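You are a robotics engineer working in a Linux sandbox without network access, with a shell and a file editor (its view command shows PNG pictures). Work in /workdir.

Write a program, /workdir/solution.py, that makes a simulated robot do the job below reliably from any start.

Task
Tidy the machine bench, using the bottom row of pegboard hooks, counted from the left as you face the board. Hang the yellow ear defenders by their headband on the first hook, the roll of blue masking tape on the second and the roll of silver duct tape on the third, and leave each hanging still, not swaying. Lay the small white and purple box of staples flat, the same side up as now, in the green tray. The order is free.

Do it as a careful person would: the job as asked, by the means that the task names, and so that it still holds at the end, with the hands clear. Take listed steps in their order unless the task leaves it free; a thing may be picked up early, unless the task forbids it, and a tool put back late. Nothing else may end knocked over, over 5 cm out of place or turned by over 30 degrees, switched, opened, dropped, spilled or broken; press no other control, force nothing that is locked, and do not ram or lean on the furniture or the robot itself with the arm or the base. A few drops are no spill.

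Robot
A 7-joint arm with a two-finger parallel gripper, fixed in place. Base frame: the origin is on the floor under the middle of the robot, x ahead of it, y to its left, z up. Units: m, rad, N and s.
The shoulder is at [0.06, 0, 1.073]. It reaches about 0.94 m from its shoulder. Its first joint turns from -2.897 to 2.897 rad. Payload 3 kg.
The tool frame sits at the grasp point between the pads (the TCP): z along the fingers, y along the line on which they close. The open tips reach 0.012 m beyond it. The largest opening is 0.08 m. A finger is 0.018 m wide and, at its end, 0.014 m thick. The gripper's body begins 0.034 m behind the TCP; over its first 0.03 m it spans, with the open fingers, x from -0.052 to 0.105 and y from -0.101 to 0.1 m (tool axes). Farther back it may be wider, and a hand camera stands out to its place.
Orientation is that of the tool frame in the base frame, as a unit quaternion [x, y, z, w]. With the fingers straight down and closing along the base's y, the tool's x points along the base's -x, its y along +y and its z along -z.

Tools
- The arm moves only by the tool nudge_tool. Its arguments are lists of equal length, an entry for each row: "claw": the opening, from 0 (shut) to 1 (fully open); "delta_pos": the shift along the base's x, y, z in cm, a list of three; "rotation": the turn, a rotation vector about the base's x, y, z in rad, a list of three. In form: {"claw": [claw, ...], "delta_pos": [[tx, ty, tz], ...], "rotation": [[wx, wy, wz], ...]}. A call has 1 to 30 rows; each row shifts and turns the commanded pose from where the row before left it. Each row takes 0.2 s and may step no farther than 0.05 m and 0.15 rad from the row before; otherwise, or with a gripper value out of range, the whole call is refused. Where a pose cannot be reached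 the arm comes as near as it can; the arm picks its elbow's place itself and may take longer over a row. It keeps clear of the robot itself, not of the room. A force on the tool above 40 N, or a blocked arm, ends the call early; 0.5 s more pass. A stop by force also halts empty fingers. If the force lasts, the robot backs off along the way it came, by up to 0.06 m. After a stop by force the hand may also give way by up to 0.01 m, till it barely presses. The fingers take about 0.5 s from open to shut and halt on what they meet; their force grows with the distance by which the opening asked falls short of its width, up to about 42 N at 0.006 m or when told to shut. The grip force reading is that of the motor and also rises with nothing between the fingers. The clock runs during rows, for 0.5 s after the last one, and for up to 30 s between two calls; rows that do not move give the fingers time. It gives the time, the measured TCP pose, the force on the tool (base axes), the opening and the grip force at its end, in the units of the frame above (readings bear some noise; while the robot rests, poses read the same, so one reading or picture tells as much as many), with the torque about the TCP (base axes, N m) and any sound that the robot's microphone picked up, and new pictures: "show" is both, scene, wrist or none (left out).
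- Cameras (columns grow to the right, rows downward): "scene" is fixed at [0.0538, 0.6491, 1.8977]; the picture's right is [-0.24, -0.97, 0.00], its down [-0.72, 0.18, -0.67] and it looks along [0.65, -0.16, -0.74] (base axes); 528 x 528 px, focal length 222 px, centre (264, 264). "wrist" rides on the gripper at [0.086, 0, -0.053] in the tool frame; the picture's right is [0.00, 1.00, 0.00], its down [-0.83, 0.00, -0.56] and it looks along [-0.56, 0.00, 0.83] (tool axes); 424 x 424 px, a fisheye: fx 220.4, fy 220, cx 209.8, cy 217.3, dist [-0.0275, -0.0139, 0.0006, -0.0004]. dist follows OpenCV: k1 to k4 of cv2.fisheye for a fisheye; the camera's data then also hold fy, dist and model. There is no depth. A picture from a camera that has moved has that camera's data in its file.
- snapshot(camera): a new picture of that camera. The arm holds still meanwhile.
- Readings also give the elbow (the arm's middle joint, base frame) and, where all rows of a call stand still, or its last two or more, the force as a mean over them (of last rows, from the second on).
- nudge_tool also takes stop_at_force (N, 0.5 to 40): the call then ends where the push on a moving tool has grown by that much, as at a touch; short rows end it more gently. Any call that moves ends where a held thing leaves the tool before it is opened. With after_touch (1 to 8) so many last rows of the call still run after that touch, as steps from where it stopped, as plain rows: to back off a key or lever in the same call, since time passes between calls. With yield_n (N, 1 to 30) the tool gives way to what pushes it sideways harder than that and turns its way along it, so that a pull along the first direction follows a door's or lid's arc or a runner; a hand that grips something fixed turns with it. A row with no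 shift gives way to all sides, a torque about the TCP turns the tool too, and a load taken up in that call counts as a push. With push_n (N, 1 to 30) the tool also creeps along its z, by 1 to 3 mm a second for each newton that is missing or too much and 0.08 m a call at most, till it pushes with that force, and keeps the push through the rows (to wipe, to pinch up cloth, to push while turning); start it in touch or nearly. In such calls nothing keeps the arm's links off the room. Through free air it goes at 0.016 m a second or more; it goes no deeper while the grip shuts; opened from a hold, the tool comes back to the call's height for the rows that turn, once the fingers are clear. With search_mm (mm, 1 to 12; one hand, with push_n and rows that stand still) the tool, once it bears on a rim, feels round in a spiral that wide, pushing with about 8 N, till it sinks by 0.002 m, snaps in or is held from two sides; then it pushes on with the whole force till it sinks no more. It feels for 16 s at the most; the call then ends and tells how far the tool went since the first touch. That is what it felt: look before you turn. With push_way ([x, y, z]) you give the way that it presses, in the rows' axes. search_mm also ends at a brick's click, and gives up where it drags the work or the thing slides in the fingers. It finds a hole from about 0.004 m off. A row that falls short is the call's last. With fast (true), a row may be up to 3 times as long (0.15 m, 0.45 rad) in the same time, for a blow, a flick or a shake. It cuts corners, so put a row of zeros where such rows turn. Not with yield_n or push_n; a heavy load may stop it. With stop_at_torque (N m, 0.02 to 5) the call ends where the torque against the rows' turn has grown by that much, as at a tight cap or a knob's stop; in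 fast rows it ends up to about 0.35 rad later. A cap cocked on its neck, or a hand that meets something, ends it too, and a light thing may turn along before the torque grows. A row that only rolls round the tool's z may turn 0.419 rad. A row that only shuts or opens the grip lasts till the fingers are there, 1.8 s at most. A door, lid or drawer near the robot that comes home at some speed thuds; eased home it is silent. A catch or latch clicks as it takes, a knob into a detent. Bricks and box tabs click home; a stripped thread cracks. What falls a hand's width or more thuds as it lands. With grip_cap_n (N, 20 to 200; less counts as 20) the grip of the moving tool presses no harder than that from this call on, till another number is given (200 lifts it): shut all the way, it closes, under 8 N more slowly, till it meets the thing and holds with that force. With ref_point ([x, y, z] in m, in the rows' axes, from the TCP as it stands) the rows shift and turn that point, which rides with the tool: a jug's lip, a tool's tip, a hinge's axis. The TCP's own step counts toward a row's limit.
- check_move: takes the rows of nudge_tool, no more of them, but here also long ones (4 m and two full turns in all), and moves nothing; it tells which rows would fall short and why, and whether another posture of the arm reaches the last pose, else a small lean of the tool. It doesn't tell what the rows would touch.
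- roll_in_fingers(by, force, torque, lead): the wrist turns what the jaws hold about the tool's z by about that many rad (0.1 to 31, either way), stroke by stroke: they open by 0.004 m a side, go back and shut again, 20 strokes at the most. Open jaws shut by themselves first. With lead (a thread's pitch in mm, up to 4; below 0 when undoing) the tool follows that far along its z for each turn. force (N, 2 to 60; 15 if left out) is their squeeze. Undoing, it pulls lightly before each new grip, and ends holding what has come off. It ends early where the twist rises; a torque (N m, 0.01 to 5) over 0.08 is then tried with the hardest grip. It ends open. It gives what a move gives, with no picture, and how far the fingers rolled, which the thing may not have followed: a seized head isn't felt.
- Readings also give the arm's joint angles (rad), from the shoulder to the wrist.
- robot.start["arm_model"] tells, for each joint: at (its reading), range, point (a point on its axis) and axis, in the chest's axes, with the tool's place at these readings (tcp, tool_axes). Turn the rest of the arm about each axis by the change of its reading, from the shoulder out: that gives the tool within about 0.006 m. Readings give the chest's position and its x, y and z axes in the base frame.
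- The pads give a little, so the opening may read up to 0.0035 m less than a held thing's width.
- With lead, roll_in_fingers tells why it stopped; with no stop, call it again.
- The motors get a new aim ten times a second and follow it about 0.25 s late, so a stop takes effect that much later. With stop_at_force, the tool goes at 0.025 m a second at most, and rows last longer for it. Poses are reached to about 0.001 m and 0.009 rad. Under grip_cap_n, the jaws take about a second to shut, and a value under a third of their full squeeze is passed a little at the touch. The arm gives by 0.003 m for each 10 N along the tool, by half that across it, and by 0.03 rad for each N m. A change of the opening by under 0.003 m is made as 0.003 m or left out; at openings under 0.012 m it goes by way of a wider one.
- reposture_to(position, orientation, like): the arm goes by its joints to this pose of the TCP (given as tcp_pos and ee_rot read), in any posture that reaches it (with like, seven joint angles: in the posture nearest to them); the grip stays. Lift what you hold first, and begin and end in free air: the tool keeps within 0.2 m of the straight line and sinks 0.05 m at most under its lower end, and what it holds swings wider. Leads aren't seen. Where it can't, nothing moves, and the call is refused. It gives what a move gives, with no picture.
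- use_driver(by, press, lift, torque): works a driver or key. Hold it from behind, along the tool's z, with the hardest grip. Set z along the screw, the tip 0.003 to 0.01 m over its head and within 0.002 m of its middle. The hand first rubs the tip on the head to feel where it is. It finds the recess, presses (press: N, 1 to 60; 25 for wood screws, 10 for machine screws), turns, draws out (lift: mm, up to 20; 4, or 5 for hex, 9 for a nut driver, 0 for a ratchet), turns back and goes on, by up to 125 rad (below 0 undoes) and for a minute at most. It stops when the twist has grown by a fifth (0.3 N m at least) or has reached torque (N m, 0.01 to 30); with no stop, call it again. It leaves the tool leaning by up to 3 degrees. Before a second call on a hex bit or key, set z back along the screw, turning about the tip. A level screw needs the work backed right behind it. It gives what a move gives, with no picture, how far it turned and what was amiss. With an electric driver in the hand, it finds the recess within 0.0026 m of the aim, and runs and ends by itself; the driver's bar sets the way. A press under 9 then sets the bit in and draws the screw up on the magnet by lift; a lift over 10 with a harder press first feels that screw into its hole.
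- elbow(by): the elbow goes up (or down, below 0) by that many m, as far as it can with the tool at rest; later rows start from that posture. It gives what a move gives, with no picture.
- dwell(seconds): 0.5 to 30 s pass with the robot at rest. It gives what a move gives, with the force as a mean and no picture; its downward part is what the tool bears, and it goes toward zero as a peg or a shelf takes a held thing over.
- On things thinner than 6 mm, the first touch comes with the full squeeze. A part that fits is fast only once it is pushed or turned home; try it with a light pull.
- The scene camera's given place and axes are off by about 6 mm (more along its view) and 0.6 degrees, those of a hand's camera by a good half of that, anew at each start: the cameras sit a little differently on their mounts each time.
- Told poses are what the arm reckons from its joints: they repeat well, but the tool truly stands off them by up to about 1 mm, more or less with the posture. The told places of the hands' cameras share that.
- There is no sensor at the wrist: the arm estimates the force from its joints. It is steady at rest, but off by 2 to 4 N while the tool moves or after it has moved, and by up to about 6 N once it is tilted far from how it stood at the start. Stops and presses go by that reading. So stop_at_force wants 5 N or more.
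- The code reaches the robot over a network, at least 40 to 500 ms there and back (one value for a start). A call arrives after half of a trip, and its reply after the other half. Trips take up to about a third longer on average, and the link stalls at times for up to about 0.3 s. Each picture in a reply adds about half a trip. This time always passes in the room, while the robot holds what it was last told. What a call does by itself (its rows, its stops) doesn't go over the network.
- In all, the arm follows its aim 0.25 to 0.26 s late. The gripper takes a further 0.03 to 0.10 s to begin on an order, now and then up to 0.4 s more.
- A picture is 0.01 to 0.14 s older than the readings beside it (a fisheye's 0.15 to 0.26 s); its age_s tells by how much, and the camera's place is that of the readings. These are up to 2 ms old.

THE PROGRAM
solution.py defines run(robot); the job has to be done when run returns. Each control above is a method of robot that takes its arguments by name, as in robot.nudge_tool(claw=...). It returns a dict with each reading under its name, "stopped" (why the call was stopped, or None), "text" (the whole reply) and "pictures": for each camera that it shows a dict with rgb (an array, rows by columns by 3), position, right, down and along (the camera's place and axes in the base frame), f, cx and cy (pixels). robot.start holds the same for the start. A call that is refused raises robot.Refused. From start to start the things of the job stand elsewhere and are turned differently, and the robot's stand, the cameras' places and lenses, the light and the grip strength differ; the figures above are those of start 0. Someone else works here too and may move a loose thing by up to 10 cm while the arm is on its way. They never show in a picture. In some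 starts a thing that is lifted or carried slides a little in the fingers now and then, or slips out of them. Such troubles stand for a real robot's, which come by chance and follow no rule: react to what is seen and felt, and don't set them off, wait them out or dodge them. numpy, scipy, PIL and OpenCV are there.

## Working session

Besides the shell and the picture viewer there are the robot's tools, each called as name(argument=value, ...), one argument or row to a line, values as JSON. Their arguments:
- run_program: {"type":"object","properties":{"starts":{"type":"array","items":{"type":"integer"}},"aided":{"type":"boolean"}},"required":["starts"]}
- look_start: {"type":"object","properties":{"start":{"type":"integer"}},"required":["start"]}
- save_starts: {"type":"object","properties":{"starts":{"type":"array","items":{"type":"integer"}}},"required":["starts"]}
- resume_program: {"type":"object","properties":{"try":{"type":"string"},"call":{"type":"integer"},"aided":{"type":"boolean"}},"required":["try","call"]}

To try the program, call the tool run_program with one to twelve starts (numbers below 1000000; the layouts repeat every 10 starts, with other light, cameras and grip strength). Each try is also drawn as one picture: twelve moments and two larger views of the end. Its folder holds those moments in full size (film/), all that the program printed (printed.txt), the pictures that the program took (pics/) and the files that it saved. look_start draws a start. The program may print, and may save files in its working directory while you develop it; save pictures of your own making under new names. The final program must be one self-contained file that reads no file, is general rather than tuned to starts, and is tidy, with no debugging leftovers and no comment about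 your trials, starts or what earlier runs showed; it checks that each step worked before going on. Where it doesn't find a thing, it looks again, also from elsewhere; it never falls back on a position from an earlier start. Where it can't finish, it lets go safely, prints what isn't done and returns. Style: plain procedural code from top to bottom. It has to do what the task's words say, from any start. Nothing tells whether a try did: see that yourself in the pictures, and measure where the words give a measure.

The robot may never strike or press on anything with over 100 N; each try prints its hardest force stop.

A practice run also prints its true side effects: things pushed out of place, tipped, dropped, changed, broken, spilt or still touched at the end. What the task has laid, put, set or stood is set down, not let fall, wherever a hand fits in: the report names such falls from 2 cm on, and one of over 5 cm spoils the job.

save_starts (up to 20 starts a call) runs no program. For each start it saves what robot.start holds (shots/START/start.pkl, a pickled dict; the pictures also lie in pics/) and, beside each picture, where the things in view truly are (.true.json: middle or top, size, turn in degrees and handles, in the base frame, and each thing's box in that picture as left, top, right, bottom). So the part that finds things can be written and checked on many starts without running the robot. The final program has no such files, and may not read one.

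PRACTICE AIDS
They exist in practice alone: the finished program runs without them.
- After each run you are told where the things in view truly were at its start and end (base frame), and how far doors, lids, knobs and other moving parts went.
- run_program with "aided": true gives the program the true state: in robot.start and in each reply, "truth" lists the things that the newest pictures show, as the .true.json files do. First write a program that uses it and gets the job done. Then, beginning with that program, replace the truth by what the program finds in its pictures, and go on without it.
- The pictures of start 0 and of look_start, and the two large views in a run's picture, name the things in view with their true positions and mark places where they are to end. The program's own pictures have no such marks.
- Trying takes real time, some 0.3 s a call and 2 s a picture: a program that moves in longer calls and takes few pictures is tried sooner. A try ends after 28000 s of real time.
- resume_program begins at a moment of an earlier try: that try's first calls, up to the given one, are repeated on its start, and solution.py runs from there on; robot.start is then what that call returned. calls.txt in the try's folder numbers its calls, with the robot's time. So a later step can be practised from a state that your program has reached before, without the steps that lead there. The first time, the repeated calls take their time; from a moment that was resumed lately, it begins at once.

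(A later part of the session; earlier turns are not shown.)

```bash
cd /workdir/dev; ls; wc -l src/*; cat src/10_head.py src/15_shapes.py src/20_arm.py
```

```text
__pycache__
all.py
base.py
build.sh
cam.py
dbg.py
drv1.py
drv2.py
jars.py
kin.py
lay.py
m_scene0.png
m_scene1.png
m_wrist0.png
m_wrist1.png
mont.py
off.py
room.py
shapes.py
slips.py
src
src_v1
summ.sh
t1.py
t10.py
t11.py
t2.py
t20.py
t21.py
t22.py
t23.py
t24.py
t25.py
t26.py
t27.py
t28.py
t3.py
t4.py
t5.py
t6.py
t7.py
t8.py
t9.py
tr.py
z.png
z1.png
   98 src/10_head.py
   51 src/15_shapes.py
  212 src/20_arm.py
   83 src/30_cam.py
  188 src/40_board.py
  206 src/50_find.py
  274 src/60_work.py
   75 src/90_run.py
 1187 total
"""Tidy the machine bench: hang three things on the pegboard, lay the staple box in the tray.

Poses are 4 x 4 matrices in the room frame, which is set up from the pegboard as the wrist camera
finds it: the origin lies on the floor under the board, 0.075 m left of the first hook; x points into
the wall, y to the left and z up. The state of the work is passed round as `s`.
"""
from types import SimpleNamespace

import cv2
import numpy as np
from scipy.optimize import least_squares
from scipy.spatial.transform import Rotation

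X, Y, Z = np.eye(3)
inv = np.linalg.inv

BENCH_TOP = 0.88
BORER_TABLE = 0.925
# The heights on which loose things may lie, each with its x and y range.
LEVELS = {BENCH_TOP: ((-0.69, 0.0), (-1.04, -0.10)), BORER_TABLE: ((-0.60, -0.10), (-1.04, -0.66))}
HOLE_PITCH = 0.0254
# What stands round the pegboard and has to be kept clear of: x, y and z ranges.
FURNITURE = np.array([
    [[0.0, 1.0], [-3.0, 2.0], [0.0, 3.0]],            # wall
    [[-0.105, 0.0], [-0.74, -0.17], [1.29, 1.326]],   # shelf
    [[-0.093, 0.0], [-0.50, -0.17], [1.29, 1.364]],   # jars on the shelf
    [[-0.09, 0.0], [-0.9, 0.0], [1.6, 1.8]],          # upper row of hooks
    [[-0.09, 0.0], [-0.88, -0.74], [1.40, 1.6]],      # hooks further right
    [[-0.58, -0.10], [-1.12, -0.70], [0.0, 0.925]],   # borer: base and table
    [[-0.38, -0.28], [-1.12, -0.74], [0.0, 0.975]],   # borer: fence
    [[-0.37, -0.13], [-0.95, -0.87], [0.0, 1.2]],     # borer: column and spindle
    [[-0.41, -0.11], [-0.985, -0.84], [1.15, 1.29]],  # borer: head
    [[-0.30, -0.12], [-0.985, -0.84], [1.2, 1.45]],   # borer: motor
    [[-0.54, -0.30], [-1.02, -0.97], [1.22, 1.42]],   # borer: feed lever
    [[-0.52, -0.362], [-0.243, -0.178], [0.0, 0.928]],  # nailer: body
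    [[-0.52, -0.362], [-0.229, -0.192], [0.0, 0.941]],  # nailer: top of the body
    [[-0.60, -0.415], [-0.232, 0.02], [0.0, 0.93]],   # nailer: handle and magazine
    [[-0.21, -0.11], [-0.378, -0.125], [0.0, 0.899]],  # offcut
    [[-0.173, -0.135], [-0.378, -0.125], [0.0, 0.913]],  # moulding on the offcut
])
# On the way from place to place the hand also stays above the loose things and out of the hook row.
NO_THROUGHWAY = np.vstack([FURNITURE, [[[-0.8, 0.0], [-1.2, 0.1], [0.0, 1.0]],
                                       [[-0.1, 0.0], [-0.9, 0.0], [1.3, 1.6]]]])

EAR, BLUE, DUCT, BOX, TRAY = "ear defenders", "masking tape", "duct tape", "staple box", "tray"
SLACK = {EAR: 0.012, BLUE: 0.024, DUCT: 0.023, BOX: 0.016}  # how much wider than a grip the fingers open
SURE = {EAR: 0.6, BLUE: 0.7, DUCT: 0.7, BOX: 0.72, TRAY: 0.7}  # a likeness that leaves no doubt
# How far from the board, and how far under its hook's bar, a thing's origin is to hang.
SEAT = {EAR: (0.053, 0.130), BLUE: (0.031, 0.038), DUCT: (0.046, 0.038)}


# ---------------------------------------------------------------- geometry

def shift(*place):
    pose = np.eye(4)
    pose[:3, 3] = np.hstack(place)
    return pose


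def turn(axis, angle=1.0):
    pose = np.eye(4)
    pose[:3, :3] = cv2.Rodrigues(np.asarray(axis, float) * angle)[0]
    return pose


def frame(x_axis, y_axis, z_axis):
    pose = np.eye(4)
    pose[:3, :3] = np.column_stack([x_axis, y_axis, z_axis])
    return pose


def moved(pose, points):
    return np.asarray(points) @ pose[:3, :3].T + pose[:3, 3]


def turn_between(start, end):
    return Rotation.from_matrix(end[:3, :3] @ start[:3, :3].T).as_rotvec()


def distance(one, other):
    return np.linalg.norm(one[:3, 3] - other[:3, 3])


def box_gaps(boxes, points):
    """The distance of each point (rows) from each box (columns); below zero inside it."""
    beyond = np.maximum(boxes[:, :, 0] - points[:, None], points[:, None] - boxes[:, :, 1])
    return np.linalg.norm(np.maximum(beyond, 0), axis=2) + np.minimum(beyond.max(axis=2), 0)


def grid(xs, ys, zs):
    return np.stack(np.meshgrid(xs, ys, zs, indexing="ij"), -1).reshape(-1, 3).astype(float)


def hand_pose(place, pitch=0.0, heading=0.0, roll=0.0):
    """Fingers down and camera towards the robot; then rolled, pitched forward and turned left."""
    return shift(place) @ turn(Z, heading) @ turn(Y, -pitch) @ frame(-X, Y, -Z) @ turn(Z, roll)


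# ---------------------------------------------------------------- the things

def band(colour, inner, outer, width, start=0.0, end=2 * np.pi, middle=0.0):
    """Convex pieces that make up a ring, or a part of one, round the z axis."""
    angles = np.linspace(start, end, 21)
    return [(colour, np.array([(radius * np.cos(angle), middle + radius * np.sin(angle), z)
                               for angle in angles[i:i + 2] for radius in (inner, outer)
                               for z in (-width / 2, width / 2)])) for i in range(20)]


def cup(colour, side, sections):
    angles = np.linspace(0, 2 * np.pi, 20, endpoint=False)
    return [(colour, np.array([(side * x, 0.049 * size * np.cos(angle), 0.041 * size * np.sin(angle))
                               for x, size in sections for angle in angles]))]


def brick(colour, length, width, height):
    half = np.array([length, width, height]) / 2
    points = grid(*(np.linspace(-size, size, 2 + int(size / 0.006)) for size in half))
    return [(colour, points[np.isclose(np.abs(points), half)[:, :2].any(axis=1)])]


def shape(pieces, *lies):
    """A thing made of convex pieces, and the ways it can lie: each a turn, and how many headings look unlike."""
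    colours, corners = zip(*pieces)
    return SimpleNamespace(colours=colours, points=np.vstack(corners), lies=lies,
                           cuts=np.cumsum([len(piece) for piece in corners])[:-1],
                           middles=np.array([piece.mean(axis=0) for piece in corners]))


# z is up as a thing lies at first. The ear defenders' origin is between the cups, y towards the headband.
FLAT, ON_EDGE, ON_END = np.eye(4), turn(X, np.pi / 2), turn(Y, np.pi / 2)
SHAPES = {
    BLUE: shape(band("blue", 0.041, 0.056, 0.025) + band("any", 0.038, 0.041, 0.025), (FLAT, 1), (ON_EDGE, 18)),
    DUCT: shape(band("grey", 0.041, 0.0575, 0.048) + band("any", 0.038, 0.041, 0.048), (FLAT, 1), (ON_EDGE, 18)),
    EAR: shape(band("dark", 0.048, 0.057, 0.028, -0.35, np.pi + 0.35, 0.083)
               + [piece for side in (-1, 1) for piece in
                  cup("black", side, ((0.012, 0.88), (0.017, 0.98), (0.027, 0.98)))
                  + cup("yellow", side, ((0.027, 1.0), (0.045, 0.92), (0.056, 0.72), (0.06, 0.45)))],
               (turn(X, -0.2), 36), (ON_END, 36)),
    BOX: shape(brick("grey", 0.1, 0.04, 0.025), (FLAT, 18), (ON_EDGE, 18), (ON_END, 18)),
    TRAY: shape(brick("green", 0.2, 0.3, 0.07), (FLAT, 18)),
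}


def resting(name, lie, level):
    """The pose in which a thing that is turned like `lie` touches a level."""
    lie = frame(*lie[:3, :3].T)
    return shift(0, 0, level - moved(lie, SHAPES[name].points)[:, 2].min()) @ lie


# ---------------------------------------------------------------- the arm and its clearance

def arm_chain(s, joints):
    """The tool's pose, and a point on the axis and the axis of each joint."""
    model = s.robot.start["arm_model"]
    link = s.base @ shift(s.robot.start["chest position"]) @ frame(*s.robot.start["chest axes"])
    points, axes = [], []
    for angle, at, point, axis in zip(joints, model["at"], model["point"], model["axis"]):
        points.append(moved(link, point))
        axes.append(link[:3, :3] @ axis)
        joint = turn(axis, angle - at)
        joint[:3, 3] = point - joint[:3, :3] @ point
        link = link @ joint
    return link @ shift(model["tcp"]) @ frame(*model["tool_axes"]), np.array(points), np.array(axes)


def solve_arm(s, target, seed):
    """Joint angles for a tool pose, near the seed and with the elbow up; None if out of reach."""
    low, high = (np.array(s.robot.start["arm_model"]["range"]) + [0.08, -0.08]).T
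    low[3] = 0.55  # the elbow is straight at a little less than this
    joints = np.array(seed, float)
    for step in range(60):
        tool, points, axes = arm_chain(s, joints)
        error = np.r_[target[:3, 3] - tool[:3, 3], 0.3 * turn_between(tool, target)]
        jacobian = np.r_[np.cross(axes, tool[:3, 3] - points).T, 0.3 * axes.T]
        outside = np.clip(joints, low, high) - joints
        stiffness = 1.0 * (outside != 0)
        upright = np.array([0, 0, 2e-5, 0, 4e-6, 0, 0])
        change = np.linalg.solve(jacobian.T @ jacobian + np.diag(stiffness + upright + 2e-4),
                                 jacobian.T @ error + stiffness * outside - upright * joints)
        if np.abs(change).max() < 2e-3 and step:
            break
        joints += change * min(1.0, 0.35 / np.abs(change).max(initial=1e-9))
    return joints if np.linalg.norm(error) < 0.002 and np.abs(outside).max() < 0.02 else None


def awkwardness(s, joints):
    low, high = np.array(s.robot.start["arm_model"]["range"]).T
    near_limit = np.maximum(0, 0.45 - np.minimum(joints - low, high - joints)).sum()
    return 0.5 * abs(joints[2]) + 0.3 * abs(joints[4]) + 3 * near_limit + 2 * max(0, joints[4] - 1)


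def points_down(tool):
    return tool[2, 2] < -0.4


def posture_for(s, *way):
    """The cost and the joint angles of the best posture at the first pose for going on through the others."""
    place = moved(inv(s.base), way[-1][:3, 3])
    best = (np.inf, None)
    twists, bend = ([0], 1.4) if points_down(way[-1]) else ([0, -1.3, 1.3], 0.2)
    for wrist in grid(twists, [bend], [-2.9, -1.3, 0.3, 1.7]):
        joints, cost = [np.arctan2(place[1], place[0]), 0.1, 0, 1.7, *wrist], 0
        for target in way[::-1]:
            joints = solve_arm(s, target, joints)
            if joints is None or s.knows_room and arm_gap(s, joints) < 0.003:
                break
            cost = max(cost, awkwardness(s, joints))
        else:
            best = (cost, joints) if cost < best[0] else best
    return best


def finger_points(opening):
    """Corners of the two fingers in the tool frame: tip, slanting part and root of each."""
    outlines = [[(0, 0.012), (0.014, 0.012), (0, -0.009), (0.015, -0.009)],
                [(0, -0.009), (0.015, -0.009), (0.012, -0.027), (0.026, -0.025)],
                [(0.012, -0.027), (0.026, -0.025), (0.011, -0.036), (0.026, -0.036)]]
    return np.array([[(x, side * (opening / 2 + y), z) for y, z in outline for x in (-0.009, 0.009)]
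                     for side in (-1, 1) for outline in outlines])


def hand_boxes(opening):
    """Boxes round the fingertips, the fingers' roots, the palm and the camera, in the tool frame."""
    tips, roots = opening / 2 + 0.015, opening / 2 + 0.026
    return np.array([[[-0.009, 0.009], [-tips, tips], [-0.012, 0.012]],
                     [[-0.011, 0.011], [-roots, roots], [-0.034, -0.012]],
                     [[-0.024, 0.024], [-0.101, 0.101], [-0.05, -0.034]],
                     [[-0.032, 0.032], [-0.101, 0.101], [-0.1, -0.05]],
                     [[-0.052, 0.105], [-0.028, 0.028], [-0.1, -0.04]]])


def hand_points(opening):
    return np.vstack([grid(*(np.linspace(low, high, 2 + int((high - low) / 0.02)) for low, high in box))
                      for box in hand_boxes(opening)])


def arm_gap(s, joints):
    """The least distance of the wrist and forearm from the furniture."""
    tool, points, axes = arm_chain(s, joints)
    elbow, wrist = points[3], points[5]
    balls = [(moved(tool, (0, 0, z)), 0.05) for z in (-0.10, -0.15, -0.20, -0.25)]
    balls += [(wrist + axes[5] * 0.085 - axes[4] * back, 0.055) for back in (0, 0.1)]
    balls += [(wrist + (elbow - wrist) * share, 0.07) for share in (0, 0.25, 0.5, 0.75, 1)]
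    centres, radii = map(np.array, zip(*balls))
    return (box_gaps(FURNITURE, centres) - radii[:, None]).min()


def travel_gap(s, start, end):
    """The least clearance on the way between two postures; what is held counts as part of the hand."""
    outline = hand_points(0.08)
    if s.held:
        outline = np.vstack([outline, moved(s.in_hand, SHAPES[s.held].points[::5])])
    gaps = []
    for joints in np.linspace(start, end, 4 + int(6 * np.abs(end - start).max())):
        points = moved(arm_chain(s, joints)[0], outline)
        gaps.append(min(arm_gap(s, joints), box_gaps(NO_THROUGHWAY, points).min()))
    return np.min(gaps) - min(gaps[0] - 0.005, gaps[-1] - 0.005, 0.025)


# ---------------------------------------------------------------- moving

def tool_pose(s, reply=None):
    reply = reply or s.reply
    return s.base @ shift(reply["tcp_pos"]) @ turn(Rotation.from_quat(reply["ee_rot"]).as_rotvec())


def rows_through(s, targets, step):
    """Rows for nudge_tool that lead in straight lines through the poses."""
    start, shifts, turns = inv(s.base) @ tool_pose(s), [], []
    for target in targets:
        end = inv(s.base) @ target
        way, twist = end[:3, 3] - start[:3, 3], turn_between(start, end)
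        count = 1 + int(max(np.linalg.norm(way) / step, np.linalg.norm(twist) / min(0.13, 4 * step)))
        shifts += [list(100 * way / count)] * count
        turns += [list(twist / count)] * count
        start = end
    return shifts, turns


def nudge(s, shifts, turns, **options):
    claw = [s.opening / 0.08] * len(shifts)
    s.reply = s.robot.nudge_tool(claw=claw, delta_pos=shifts, rotation=turns, **options)
    TRACE(s, "nudge")
    check_hold(s)
    return s.reply["stopped"] is None


def check_hold(s):
    if s.held and s.reply["width"] < 0.01:
        name, s.held = s.held, None
        raise RuntimeError(f"the {name} slipped out of the fingers")


def glide(s, *targets, step=0.035, touch=None):
    """Move the tool in straight lines. False if it was stopped, e.g. by a push of `touch` newtons."""
    shifts, turns = rows_through(s, targets, step)
    options = {"stop_at_force": touch} if touch else {}
    return all(nudge(s, shifts[i:i + 30], turns[i:i + 30], **options) for i in range(0, len(shifts), 30))


def set_fingers(s, opening):
    s.opening = opening
    nudge(s, [[0, 0, 0]] * 3, [[0, 0, 0]] * 3)


def way_to(s, joints, target):
    """The tool's poses on the way by the joints from here to a target."""
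    return [arm_chain(s, q)[0] for q in np.linspace(s.reply["joint angles"], joints, 13)[1:-1]] + [target]


def reposture(s, joints, target):
    """Go by the joints to a tool pose. If the arm refuses, lead the tool a part of that way in rows."""
    goal, way = inv(s.base) @ target, way_to(s, joints, target)
    for first in (0, 4, 8):
        try:
            s.reply = s.robot.reposture_to(position=list(goal[:3, 3]), like=list(joints),
                                           orientation=list(Rotation.from_matrix(goal[:3, :3]).as_quat()))
            TRACE(s, f"reposture {np.round(joints, 2).tolist()}")
            break
        except s.robot.Refused as refusal:
            DEBUG("reposture refused", np.round(joints, 2).tolist(), refusal)
            if not glide(s, *way[first:first + 4]):
                break
    check_hold(s)


def drawn_in(joints, share):
    """A posture with the same wrist and heading, but with the arm drawn in and up by some share."""
    tucked = np.array([joints[0] + joints[2] * np.cos(joints[1]), -0.55, 0, 2.05, *joints[4:]])
    return joints + share * (tucked - joints)


def clear_route(s, start, end):
    """The postures to pass between two others: the least detour that is clear, or else the clearest."""
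    detours = [[drawn_in(joints, share) for joints in stops] for share in (0.15, 0.35, 0.65, 1)
               for stops in ([(start + end) / 2], [start], [end], [start, end])]
    best = (-np.inf, [])
    for route in [[], *detours]:
        gap = min(travel_gap(s, one, other) for one, other in zip([start, *route], [*route, end]))
        best = (gap, route) if gap > best[0] else best
        if gap >= 0:
            break
    DEBUG("  route", len(best[1]), "gap", round(best[0], 3))
    return best[1]


def travel(s, target, *onward):
    """Go through free air to a tool pose, in a posture from which the onward poses are in reach."""
    _, end = posture_for(s, target, *onward)
    if end is None:
        raise RuntimeError("a pose is out of reach")
    route = clear_route(s, np.array(s.reply["joint angles"]), end)
    for joints, pose in [(joints, arm_chain(s, joints)[0]) for joints in route] + [(end, target)]:
        if s.held and points_down(tool_pose(s)) and points_down(target):
            glide(s, *way_to(s, joints, pose), step=0.02)
        else:
            reposture(s, joints, pose)
        if s.reply["stopped"]:
            raise RuntimeError(f"the arm was stopped on its way: {s.reply['stopped']}")
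```

```bash
cd /workdir/dev; cat src/60_work.py
```

```text
# ---------------------------------------------------------------- taking a thing

DOWN = frame(Y, X, -Z)  # a tool that points along a thing's -z and closes along its x


def lies_right(name, pose):
    """Whether a thing lies well enough to be taken straight to its place."""
    return pose[2, 2] > 0.7 if name == BOX else abs(pose[2, 2]) > 0.6


def box_grip(along, height, tip):
    """Across the box's width, with the camera towards its x and tipped up."""
    return turn(Z, -np.pi / 2) @ shift(0, along, height) @ DOWN @ turn(Y, tip)


def carrying_grips(s, name):
    """The ways to take a thing to its place: a cost, the tool's pose in the thing's frame, the width held."""
    if name == BOX:  # best with the camera tipped up, clear of the tray's rim
        return [((45 * along) ** 2 + 200 * (height - 0.005) + cost + 2 * (along > 0 >= tip),
                 turn(Z, spin) @ box_grip(along, height, tip), 0.039)
                for spin in (0, np.pi) for along in (0, -0.015, 0.015, -0.03, 0.03) for height in (0.005, 0.01)
                for tip, cost in ((0.17, 0), (0.33, 0.3), (0, 0.4), (0.5, 0.8), (-0.2, 1.5))]
    if name == EAR:  # by one cup, so that the headband stays free
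        grips = [(roll, shift(0.038 * side, 0.02, 0.016) @ DOWN @ turn(Z, roll))
                 for side in (1, -1) for roll in (0, np.pi)]
        spins, width = [0], 0.05
    else:  # a roll, by its wall
        radius, height, width = (0.047, 0.004, 0.018) if name == BLUE else (0.0478, 0.014, 0.019)
        grips = [(0, shift(radius * side, 0, height) @ DOWN) for side in (1, -1)]
        spins = np.arange(24) * np.pi / 12
    grips = [(cost + 0.5 * best_spin(s, name, inv(grip))[0], grip) for cost, grip in grips]
    return [(cost, turn(Z, spin) @ grip, width) for cost, grip in grips for spin in spins]


def righting_grips(name, pose):
    """The ways to take a thing that has tumbled, so as to turn it; in the same form."""
    up = pose[2, :3]
    if name != BOX:  # across the top of the ring or headband
        up = up * [1, 1, 0] / np.hypot(*up[:2])
        place = 0.047 * up + (0.083 * Y if name == EAR else 0)
        return [(0, shift(place) @ frame(np.cross(up, Z), Z, -up) @ turn(Z, roll) @ turn(Y, tip),
                 np.ptp(SHAPES[name].points[:8, 2])) for roll in (0, np.pi) for tip in (0, 0.4)]
    grips = []
    for quarter in range(4):
        width, top = (0.024, 0.013) if quarter % 2 else (0.039, 0.007)
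        for spin in (0, np.pi):
            face = turn(X, quarter * np.pi / 2) @ turn(Z, spin)
            for cost, along, tip in ((0, -0.03, 0.75), (1, -0.034, 0.55), (20, 0, 0.17), (21, -0.03, 0.17)):
                on_end = abs(up[0]) > 0.7
                grips.append((cost + 10 * (on_end and quarter > 0), face @ box_grip(along, top, tip), width))
    return [grip for grip in grips if points_down(pose @ grip[1])]


def crowding(s, tool, name, opening):
    """A cost for the open hand coming near the furniture and other things; endless if it would touch."""
    hand = moved(tool, hand_points(opening))
    others = [moved(inv(tool) @ pose, SHAPES[other].points) for other, pose in s.places.items() if other != name]
    gaps = np.r_[[box_gaps(hand_boxes(opening), points).min() for points in others],
                 box_gaps(FURNITURE, hand).min(axis=0)]
    if gaps.min() < 0 or hand[:, 2].min() < BENCH_TOP + 0.001:
        return np.inf
    tried = sum(distance(tool, old) < 0.02 and np.linalg.norm(turn_between(tool, old)) < 0.4 for old in s.blocked)
    return np.sum(np.maximum(0.045 / (gaps + 0.003) - 1.2, 0)) + 4 * tried


def way_down(tool):
    """Tool poses that lead to one at the bench: from high up and clear of the shelf, by way of just over it."""
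    return shift(min(0, -0.22 - tool[0, 3]), 0, 0.15) @ tool, tool @ shift(0, 0, -0.055), tool


def cheapest(s, options):
    """Of some (cost, tool pose, ...) at the bench, the best one, with the arm's posture counted in."""
    least, best = np.inf, None
    for option in sorted(options, key=lambda option: option[0]):
        cost, tool = option[:2]
        if cost >= least:
            break
        twist = np.linalg.norm(turn_between(tool_pose(s), tool))
        cost += posture_for(s, *way_down(tool))[0] + (0.3 if s.held else 0.1) * twist
        least, best = (cost, option) if cost < least else (least, best)
    if best is None:
        raise RuntimeError("there is no room for the hand")
    DEBUG("  cheapest", round(least, 2), "tool x", best[1][:3, 0], "z", best[1][:3, 2], "at", best[1][:3, 3])
    return best[1:]


def choose_grip(s, name):
    """The grip, and its width, that has the most room round it and is in reach."""
    if name != BOX and s.places[name][2, 2] < 0:
        s.places[name] = s.places[name] @ turn(Y, np.pi)  # both sides are alike
    pose = s.places[name]
    grips = carrying_grips(s, name) if lies_right(name, pose) else righting_grips(name, pose)
    return cheapest(s, [(cost + crowding(s, pose @ grip, name, width + SLACK[name]), pose @ grip, grip, width)
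                        for cost, grip, width in grips])[1:]


def pick(s, name):
    """Go to a thing, looking again on the way in case it has been moved, then grip and lift it."""
    for _ in range(5):
        grip, width = choose_grip(s, name)
        travel(s, *way_down(s.places[name] @ grip))
        set_fingers(s, width + SLACK[name])
        if look_again(s, name) > 0.012:
            continue
        high, low, _ = way_down(s.places[name] @ grip)
        clear = glide(s, low, touch=8)
        if not clear or look_again(s, name) < 0.012:
            break
        glide(s, high, step=0.02)
        look_again(s, name)
    else:
        raise RuntimeError(f"the {name} was not seen twice in one place")
    high, low, tool = way_down(s.places[name] @ grip)
    clear = clear and glide(s, low, tool, touch=8)
    if clear:
        set_fingers(s, 0)
    if not clear or abs(s.reply["width"] - width) > 0.006:
        s.blocked.append(tool)
        set_fingers(s, width + SLACK[name])
        raise RuntimeError(f"could not take hold of the {name}")
    s.held, s.in_hand, s.taken_from = name, inv(grip), s.places.pop(name)
    if not glide(s, low, high, step=0.015):
        raise RuntimeError(f"the {name} could not be lifted")


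def let_go(s, gap):
    """Open the fingers by a little more than what they hold."""
    s.held = None
    set_fingers(s, min(0.08, s.reply["width"] + gap))


# ---------------------------------------------------------------- hanging a thing up

def hanging_pose(s, name):
    out, under = SEAT[name]
    return shift(s.hooks[name] - out * X - under * Z) @ frame(-Y, Z, -X)


def way_onto_hook(s, name, in_hand, spin):
    """Tool poses for a held thing: before its hook, in over the tip, and just over and under its seat."""
    seated = hanging_pose(s, name) @ turn(Z, spin) @ inv(in_hand)
    aside = 0.005 * np.sign(seated[1, 3] - s.hooks[name][1])  # keeps the inner finger from the hook
    return (shift(SEAT[name][0] - 0.16, aside, 0.034) @ seated, shift(-0.003, aside, 0.034) @ seated,
            shift(0, 0, 0.012) @ seated, shift(0, 0, -0.012) @ seated)


def best_spin(s, name, in_hand):
    """The cost of hanging a thing so held, and its turn about the hook: a roll is held at its left or right."""
    side = np.arctan2(*inv(in_hand)[1::-1, 3])
    best = (np.inf, 0)
    for off in [0] if name == EAR else [0, 0.3, -0.3]:
        for spin in [0] if name == EAR else [off - side, off - side + np.pi]:
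            way = way_onto_hook(s, name, in_hand, spin)
            gap = box_gaps(FURNITURE, moved(way[-1], hand_points(0.04))).min()
            if best[0] > 0.7 and gap > 0.003:
                best = min(best, (posture_for(s, *way)[0] + abs(off) + 150 * max(0, 0.015 - gap), spin))
    return best


def hang(s, name):
    """Thread the held thing over its hook, lower it until the hook bears it, let go and draw back."""
    place = (tool_pose(s) @ s.in_hand)[:3, 3]
    above_middle = np.clip(place, (-0.42, -0.52, 1.28), (-0.33, -0.38, 1.28))
    if not glide(s, shift(above_middle - place) @ tool_pose(s), step=0.02):
        raise RuntimeError(f"the {name} could not be lifted")
    _, spin = best_spin(s, name, s.in_hand)
    for _ in range(4):
        travel(s, *way_onto_hook(s, name, s.in_hand, spin))
        check_in_hand(s)
        before, inside, over, under = way_onto_hook(s, name, s.in_hand, spin)
        if glide(s, before) and glide(s, inside, over, touch=8) and not glide(s, under, step=0.003, touch=5):
            break
        glide(s, inside, before, step=0.015)
    else:
        raise RuntimeError(f"could not get the {name} onto the hook")
    DEBUG("  seated", (tool_pose(s) @ s.in_hand)[:3, 3] - hanging_pose(s, name)[:3, 3])
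    let_go(s, 0.014)
    glide(s, tool_pose(s) @ shift(0, 0, -0.05), step=0.008)
    glide(s, shift(-0.22 - tool_pose(s)[0, 3], 0, 0) @ tool_pose(s))
    wait_till_still(s, name)


def seen_on_hook(s, name, hunch):
    """The pose in which a new picture shows a thing on its hook, or None."""
    view = look(s)
    pose = refine(s, [view], name, hunch, range(6) if name == EAR else (0, 1, 2, 5), step=0.004)
    score = likeness(s, [view], name, pose)
    DEBUG("  hanging", name, round(score, 2), (pose - hanging_pose(s, name))[:3, 3], turn_between(hanging_pose(s, name), pose))
    return pose if score > 0.4 and distance(pose, hanging_pose(s, name)) < 0.035 else None


def wait_till_still(s, name):
    """Watch a thing on its hook until it no longer sways."""
    for _ in range(8):
        seen = [hanging_pose(s, name)]
        for _ in range(3):
            seen.append(seen_on_hook(s, name, seen[-1]))
            if seen[-1] is None:
                raise RuntimeError(f"the {name} did not stay on the hook")
        if np.ptp([pose[1, 3] for pose in seen[1:]]) < 0.0008:
            return
        s.reply = s.robot.dwell(seconds=8)
    raise RuntimeError(f"the {name} does not come to rest")


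# ---------------------------------------------------------------- setting a thing down

def set_down(s, tool, gap):
    """Lower the held thing until it is borne at about the given tool pose, let go and rise."""
    high, low, _ = way_down(tool)
    travel(s, high, low, tool)
    borne = (glide(s, low, shift(0, 0, 0.012) @ tool, touch=8)
             and not glide(s, shift(0, 0, -0.015) @ tool, step=0.003, touch=5))
    DEBUG("  set down", borne, tool_pose(s)[:3, 3] - tool[:3, 3])
    if borne:
        let_go(s, gap)
    else:
        s.blocked.append(tool)
    glide(s, tool_pose(s) @ shift(0, 0, -0.045), high, step=0.015)
    return borne


def place_in_tray(s):
    """The tool pose for laying the box flat on the tray's floor that leaves the most room."""
    tools = [s.places[TRAY] @ shift(place) @ turn(Z, heading) @ inv(s.in_hand)
             for heading in (0, -0.3, 0.3, np.pi, np.pi - 0.3, np.pi + 0.3)
             for place in grid([0, -0.012, 0.012, -0.024, 0.024], [0, -0.018, 0.018], [-0.0195])]
    off_middle = [(inv(s.places[TRAY]) @ tool @ s.in_hand)[0, 3] for tool in tools]
    return cheapest(s, [(crowding(s, tool, BOX, 0.055) + (50 * off) ** 2, tool)
                        for tool, off in zip(tools, off_middle)])[0]


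def lay_in_tray(s):
    for _ in range(5):
        travel(s, *way_down(place_in_tray(s)))
        check_in_hand(s)
        if look_again(s, TRAY) < 0.02:
            tool = place_in_tray(s)
            if set_down(s, tool, SLACK[BOX]):
                break
    else:
        raise RuntimeError("could not set the staple box down in the tray")
    s.places[BOX] = tool @ s.in_hand
    look_again(s, BOX)
    if not lies_in_tray(s):
        raise RuntimeError("the staple box does not lie flat in the tray")


def lies_in_tray(s):
    pose = inv(s.places[TRAY]) @ s.places[BOX]
    return pose[2, 2] > 0.97 and np.all(np.abs(moved(pose, SHAPES[BOX].points)) < [0.105, 0.155, 0.045])


def lay_right(s):
    """Put a thing that had tumbled down in the bench's middle, as it should lie or a step nearer to that."""
    name = s.held
    if name == BOX:
        check_in_hand(s)
        lies = [(0, FLAT), (10, ON_END), (10, inv(ON_END))] + [(20, turn(X, k * np.pi / 2)) for k in (1, 2, 3)]
    else:  # leaning so far that it lies down flat when the fingers open
        lies = [(0, frame(-X, Y, -Z) @ turn(X, 0.7) @ turn(Z, roll) @ s.in_hand) for roll in (0, np.pi)]
    options = []
    for cost, lie in lies:
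        for place in grid([-0.40, -0.33, -0.47], [-0.46, -0.38, -0.54], [0]):
            room = min([np.linalg.norm(moved(pose, SHAPES[other].points)[:, :2] - place[:2], axis=1).min()
                        for other, pose in s.places.items() if other != name] + [0.15])
            for heading in np.arange(8) * np.pi / 4:
                tool = shift(place) @ turn(Z, heading) @ resting(name, lie, BENCH_TOP) @ inv(s.in_hand)
                if points_down(tool) and room > 0.06:
                    options.append((cost + 40 * (0.15 - room) + crowding(s, tool, name, 0.07), tool))
    if not set_down(s, cheapest(s, options)[0], 0.025):
        raise RuntimeError(f"could not set the {name} down")
```

```bash
cd /workdir/dev; cat src/90_run.py dbg.py build.sh; cat src/50_find.py
```

```text
# ---------------------------------------------------------------- the job

def put_away(s, name):
    """Take a thing to its place. One that has tumbled is laid right first."""
    for _ in range(5):
        if name not in s.places or TRAY not in s.places:
            survey(s)
        for needed in (name, TRAY) if name == BOX else (name,):
            if needed not in s.places:
                raise RuntimeError(f"the {needed} was not found")
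        pick(s, name)
        if lies_right(name, s.taken_from):
            return lay_in_tray(s) if name == BOX else hang(s, name)
        lay_right(s)
    raise RuntimeError(f"the {name} could not be laid right")


def back_off(s):
    """After trouble: back away, and put down what is still held where it was taken from."""
    here = tool_pose(s) @ shift(0, 0, -0.05)
    glide(s, here, shift(min(0, -0.22 - here[0, 3]), 0, max(0, 1.06 - here[2, 3])) @ here, step=0.015)
    if s.held:
        high, low, tool = way_down(s.taken_from @ inv(s.in_hand))
        travel(s, high, low, tool)
        glide(s, low, shift(0, 0, -0.03) @ tool, step=0.005, touch=6)
        let_go(s, 0.02)
        glide(s, low, high, step=0.015)


def check_hooks(s):
    """Look along the hooks: what hangs there is done, and what does not is still to do."""
    travel(s, hand_pose((-0.30, -0.32, 1.47), 1.0))
    for name in SEAT:
        hangs = seen_on_hook(s, name, hanging_pose(s, name)) is not None
        if hangs and name in s.to_do:
            wait_till_still(s, name)
            s.to_do.remove(name)
        elif not hangs and name not in s.to_do:
            s.to_do.append(name)


def run(robot):
    s = SimpleNamespace(robot=robot, reply=robot.start, base=np.eye(4), mount=np.eye(4), knows_room=False,
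                        opening=0.08, held=None, places={}, blocked=[], undisturbed=True, label_up=1,
                        to_do=[EAR, DUCT, BLUE, BOX])
    s.white = np.median(robot.start["pictures"]["wrist"]["rgb"][388:408, 170:250].reshape(-1, 3), axis=0) + 2
    try:
        s.hooks = find_hooks(s)
    except (RuntimeError, robot.Refused) as trouble:
        print(f"Nothing is done: {trouble}.")
        return
    failures = dict.fromkeys(s.to_do, 0)
    while s.to_do and min(failures[name] for name in s.to_do) < 8:
        name = min(s.to_do, key=lambda name: failures[name] // 3)
        try:
            if not s.undisturbed and not s.places:
                back_off(s)
                survey(s)
                if any(other not in s.places for other in s.to_do if other in SEAT):
                    check_hooks(s)
            if name in s.to_do:
                put_away(s, name)
                s.to_do.remove(name)
                DEBUG("DONE", name)
            if not s.to_do:
                check_hooks(s)
        except (RuntimeError, robot.Refused) as trouble:
            print(f"Trouble: {trouble}.")
            DEBUG("TROUBLE", trouble)
            failures[name] += 1
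            s.undisturbed, s.places = False, {}
    if s.to_do:
        back_off(s)
    SAVE(s)
    print("Not done: " + ", ".join(s.to_do) + "." if s.to_do else "All is done.")
import pickle, sys
np.set_printoptions(precision=4, suppress=True, linewidth=200)
LOG = []; VERBOSE = True
def SAVE(s):
    pickle.dump((s.robot.start, LOG), open('log.pkl', 'wb'))
_out = open('debug.txt', 'w') if __name__ != 'off' else sys.stdout
def DEBUG(*a): print(*a, file=_out, flush=True)
def TRACE(s, what):
    r = s.reply
    LOG.append(dict(r, base=s.base.copy(), mount=s.mount.copy(), held=s.held, in_hand=getattr(s,'in_hand',None), what=what))
    DEBUG(f"#{len(LOG)} t{r['t']:.0f} {what}{' pic' if r.get('pictures') else ''}", tool_pose(s)[:3, 3], 'q', np.round(r['joint angles'], 2).tolist(), 'F', r['ft_force'], 'w', r['width'], (r['stopped'] or '')[:90])
#!/bin/bash
# dev build: sources + debug hooks + optional test driver
cd /workdir/dev
cat src/[0-8]*.py dbg.py ${1:-src/90_run.py} > ../solution.py
# ---------------------------------------------------------------- finding the things

def colours(s, view):
    """For each colour: how well each pixel shows it, and how much better than the pixels round it."""
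    if view.colours is None:
        warm, yellow, light = tints(s, view.rgb)
        brown = warm + yellow + 0.25 * np.minimum(light, 0)
        black = ramp(light, -0.7, -1.2) * ramp(brown, 0.4, 0.15) * ramp(warm, -0.2, -0.08)
        shown = {
            "blue": ramp(warm, 0, -0.25) * ramp(yellow, 0.05, -0.2),
            "green": ramp(warm, 0, -0.2) * ramp(yellow, 0.05, 0.25),
            "yellow": ramp(yellow - 1.6 * warm + 0.08 * np.minimum(light + 0.3, 0), 0.04, 0.18) * ramp(warm, 0, 0.05),
            "black": black, "dark": black,  # two names, so that cushions and headband count each by itself
            "purple": ramp(yellow - warm, -0.08, -0.2) * ramp(warm, -0.1, 0),
            "grey": ramp(brown, 0.30, 0.08) * ramp(light, -1.4, -0.9) * ramp(warm, -0.2, -0.08)}
        seen = view.seen = open_view(s, view)
        around = blur(seen, 12) + 1e-6
        view.colours = {name: (np.float32(layer * seen), np.float32((layer - blur(layer * seen, 12) / around) * seen))
                        for name, layer in shown.items()}
    return view.colours


def paint(thing, pixels, depths, size):
    """A mask for each of a thing's colours, from the pixels of its corners; near pieces cover far ones."""
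    names = sorted(set(thing.colours))
    labels = np.zeros(size, np.uint8)
    pieces = np.split(np.int32(16 * np.clip(pixels, -2000, 2000)), thing.cuts)
    for i in np.argsort(-depths):
        cv2.fillConvexPoly(labels, cv2.convexHull(pieces[i]), 1 + names.index(thing.colours[i]), shift=4)
    return {name: np.uint8(labels == 1 + i) for i, name in enumerate(names) if name != "any"}


def masks(s, view, name, pose):
    """Where a thing in this pose would show its colours in a picture."""
    thing = SHAPES[name]
    depths = np.linalg.norm(moved(pose, thing.middles) - camera_pose(s, view)[:3, 3], axis=1)
    return paint(thing, project(s, view, moved(pose, thing.points)), depths, view.rgb.shape[:2])


def halo(mask, width):
    return cv2.dilate(mask, cv2.getStructuringElement(cv2.MORPH_ELLIPSE, (2 * width + 1,) * 2)) - mask


def likeness(s, views, name, pose):
    """From 0 to 1: do the pictures show the thing's colours inside its outline, and not round it?"""
    sums = {}
    for view in views:
        shown = colours(s, view)
        for colour, mask in masks(s, view, name, pose).items():
            sums[colour] = sums.get(colour, 1e-6) + np.array(
                [(layer * part).sum() for part in (mask, halo(mask, 8)) for layer in (shown[colour][0], view.seen)])
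    return np.mean([inside / max(area, 250) - 0.7 * outside / rim for inside, area, outside, rim in sums.values()])


def label_side(s, views, pose):
    """Above zero if the box's purple label is on the broad face towards its z, below if on the other."""
    evidence = 0
    for view in views:
        x, y, z = moved(inv(pose), camera_pose(s, view)[:3, 3])
        face = grid(np.linspace(-0.045, 0.045, 31), np.linspace(-0.019, 0.019, 39), [0.0125 * np.sign(z)])
        pixels = project(s, view, moved(pose, face))
        purple = sample(colours(s, view)["purple"][0], pixels) - 0.03 * sample(view.seen, pixels)
        evidence += purple.mean() * np.sign(z) * max(0, abs(z) - 0.0125) / np.linalg.norm([x, y, z]) ** 3
    return evidence


def refine(s, views, name, start, freedoms, step=0.006, axes=np.eye(4)):
    """Shift (freedoms 0 to 2) and turn (3 to 5) a thing along some axes until its outline fits the pictures."""
    def fit(trial):
        return sum(cv2.mean(colours(s, view)[colour][1], mask)[0] * cv2.countNonZero(mask)
                   for view in views for colour, mask in masks(s, view, name, trial).items())

    best, pose = fit(start), start
    for _ in range(30):
        before = best
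        for freedom in freedoms:
            for change in np.eye(6)[freedom] * [[step], [-step]]:
                way, twist = change.reshape(2, 3) @ axes[:3, :3].T
                trial = shift(pose[:3, 3] + way) @ turn(twist / 0.06) @ shift(-pose[:3, 3]) @ pose
                score = fit(trial)
                if score > best:
                    best, pose = score, trial
                    break
        step /= 2 if best == before else 1
        if step < 0.0003:
            break
    if name in (BLUE, DUCT):  # a roll's turn about its own axis doesn't show
        pose = pose @ turn(Z, -turn_between(start, pose) @ pose[:3, 2])
    return pose


def lies_free(pose):
    """Whether a thing could lie there: over the bench and not within the furniture."""
    (front, _), (_, left) = LEVELS[BENCH_TOP]
    return pose[0, 3] > front and pose[1, 3] < left and box_gaps(FURNITURE, pose[None, :3, 3]).min() > 0


def settle(s, views, name, guess):
    """The likeness and pose that fit best near a guess; tilted or raised only if that is clearly better."""
    pose = refine(s, views, name, guess, (0, 1, 5))
    score = likeness(s, views, name, pose)
    if 0.2 < score < 0.88 and name != TRAY:
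        tilted = refine(s, views, name, pose, range(6))
        tilted_score = likeness(s, views, name, tilted) - 0.05
        score, pose = (tilted_score, tilted) if tilted_score > score else (score, pose)
    DEBUG("  settle", name, pose[:3, 3], "z", pose[:3, 2].round(2), round(np.arctan2(pose[1, 0], pose[0, 0]), 2), round(score, 2))
    return score * lies_free(pose), pose


def guesses(s, views, name, lie, headings, level):
    """The likeliest poses of a thing that lies on a level, by matching its plan with the pictures."""
    thing, rest, cell = SHAPES[name], resting(name, lie, level), 0.004
    xs, ys = (np.arange(low - 0.04, high + 0.04, cell) for low, high in LEVELS[level])
    maps = {}
    for colour in set(thing.colours) - {"any"}:
        height = moved(rest, thing.middles[np.array(thing.colours) == colour])[:, 2].mean()
        pixels = [project(s, view, grid(xs, ys, [height]).reshape(len(xs), len(ys), 3)) for view in views]
        shown = sum(sample(colours(s, view)[colour][0], at) for view, at in zip(views, pixels))
        maps[colour] = shown / np.maximum(sum(sample(view.seen, at) for view, at in zip(views, pixels)), 1)
    half = int(np.linalg.norm(thing.points, axis=1).max() / cell) + 6
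    found = []
    for heading in np.arange(headings) * np.pi / 18:
        pose = turn(Z, heading) @ rest
        plan = paint(thing, moved(pose, thing.points)[:, 1::-1] / cell + half,
                     -moved(pose, thing.middles)[:, 2], (2 * half + 1,) * 2)
        match = sum(cv2.filter2D(maps[colour], -1, mask / mask.sum() - halo(mask, 4) / halo(mask, 4).sum(),
                                 borderType=cv2.BORDER_CONSTANT) for colour, mask in plan.items())[10:-10, 10:-10]
        for _ in range(5):
            i, j = np.unravel_index(np.argmax(match), match.shape)
            found.append((match[i, j], shift(xs[10 + i], ys[10 + j], 0) @ pose))
            match[max(0, i - 12):i + 13, max(0, j - 12):j + 13] = -1
    kept = []
    for score, pose in sorted(found, key=lambda guess: -guess[0]):
        new = all(distance(pose, other) > 0.05 or name == EAR and pose[:3, 1] @ other[:3, 1] < 0.5 for other in kept)
        if score > 0.1 and new and lies_free(pose):
            kept.append(pose)
    return kept[:10]


def locate(s, views, name, hunch=None):
    """The likeness and the pose in which the pictures show a thing lying. A hunch is tried before a search."""
    best = (0.0, None) if hunch is None else settle(s, views, name, hunch)
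    if best[0] < SURE[name]:
        to_beat = best[0] + 0.05
        found = [(likeness(s, views, name, pose), pose) for lie in SHAPES[name].lies
                 for level in ([BORER_TABLE] if name == TRAY else LEVELS) for pose in guesses(s, views, name, *lie, level)]
        for score, guess in sorted(found, key=lambda guess: -guess[0])[:4]:
            fit = settle(s, views, name, guess) if score > max(0.1, best[0] - 0.25) else best
            best = fit if fit[0] > max(best[0], to_beat) else best
    return best


def survey(s):
    """Look over the bench, from other places too if need be, and note where the loose things lie."""
    scores = {name: 0.45 for name in [*s.to_do, TRAY]}
    s.places = {name: pose for name, pose in s.places.items() if name not in scores}
    for spots in ([(-0.46, -0.56, 1.17), (-0.46, -0.30, 1.17), (-0.26, -0.27, 1.17), (-0.26, -0.53, 1.17)],
                  [(-0.40, -0.66, 1.18), (-0.52, -0.72, 1.15), (-0.52, -0.84, 1.15)],
                  [(-0.54, -0.62, 1.15), (-0.52, -0.40, 1.13), (-0.36, -0.20, 1.13), (-0.24, -0.40, 1.12)],
                  [(-0.22, -0.50, 1.13), (-0.22, -0.66, 1.15)]):
        views = []
        for spot in spots:
            travel(s, hand_pose(spot, -0.28))
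            views.append(look(s))
        for name in [name for name in scores if scores[name] < SURE[name]]:
            score, pose = locate(s, views, name)
            if score > scores[name]:
                scores[name], s.places[name] = score, same_side_up(s, views, pose) if name == BOX else pose
        DEBUG("  survey", {name: round(score, 2) for name, score in scores.items()})
        if all(scores[name] >= SURE[name] for name in scores):
            return


def same_side_up(s, views, pose):
    """The box's pose, turned over if need be so that its z points to the side that was up at first."""
    evidence = label_side(s, views, pose)
    DEBUG("  label", round(evidence, 2))
    if s.undisturbed:
        s.label_up = np.sign(evidence)
    return pose @ turn(X, np.pi) if evidence * s.label_up < 0 else pose


def look_again(s, name):
    """Bring a thing's place up to date from a new picture. Tells how far it has moved."""
    view, before = look(s), s.places.pop(name)
    view.load = [moved(s.in_hand, SHAPES[s.held].points)] if s.held else []
    score, pose = locate(s, [view], name, before)
    if score < 0.45:
        raise RuntimeError(f"lost sight of the {name}")
    s.places[name] = same_side_up(s, [view], pose) if name == BOX else pose
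    return np.abs(moved(s.places[name] - before, SHAPES[name].points)).max()


def check_in_hand(s):
    """See whether the held thing has slid or turned between the pads, and note how it sits now."""
    view, tool = look(s), tool_pose(s)
    start = tool @ s.in_hand
    pose = refine(s, [view], s.held, start, (0, 1, 2, 4), axes=tool)
    before, after = (likeness(s, [view], s.held, trial) for trial in (start, pose))
    DEBUG("  in hand", s.held, np.round([before, after], 2), "shift", (pose - start)[:3, 3] @ tool[:3, :3], "turn", turn_between(start, pose) @ tool[:3, :3])
    if after < 0.35:
        raise RuntimeError(f"the {s.held} does not sit in the fingers as it was taken")
    if after > before + 0.03:
        s.in_hand = inv(tool) @ pose
```

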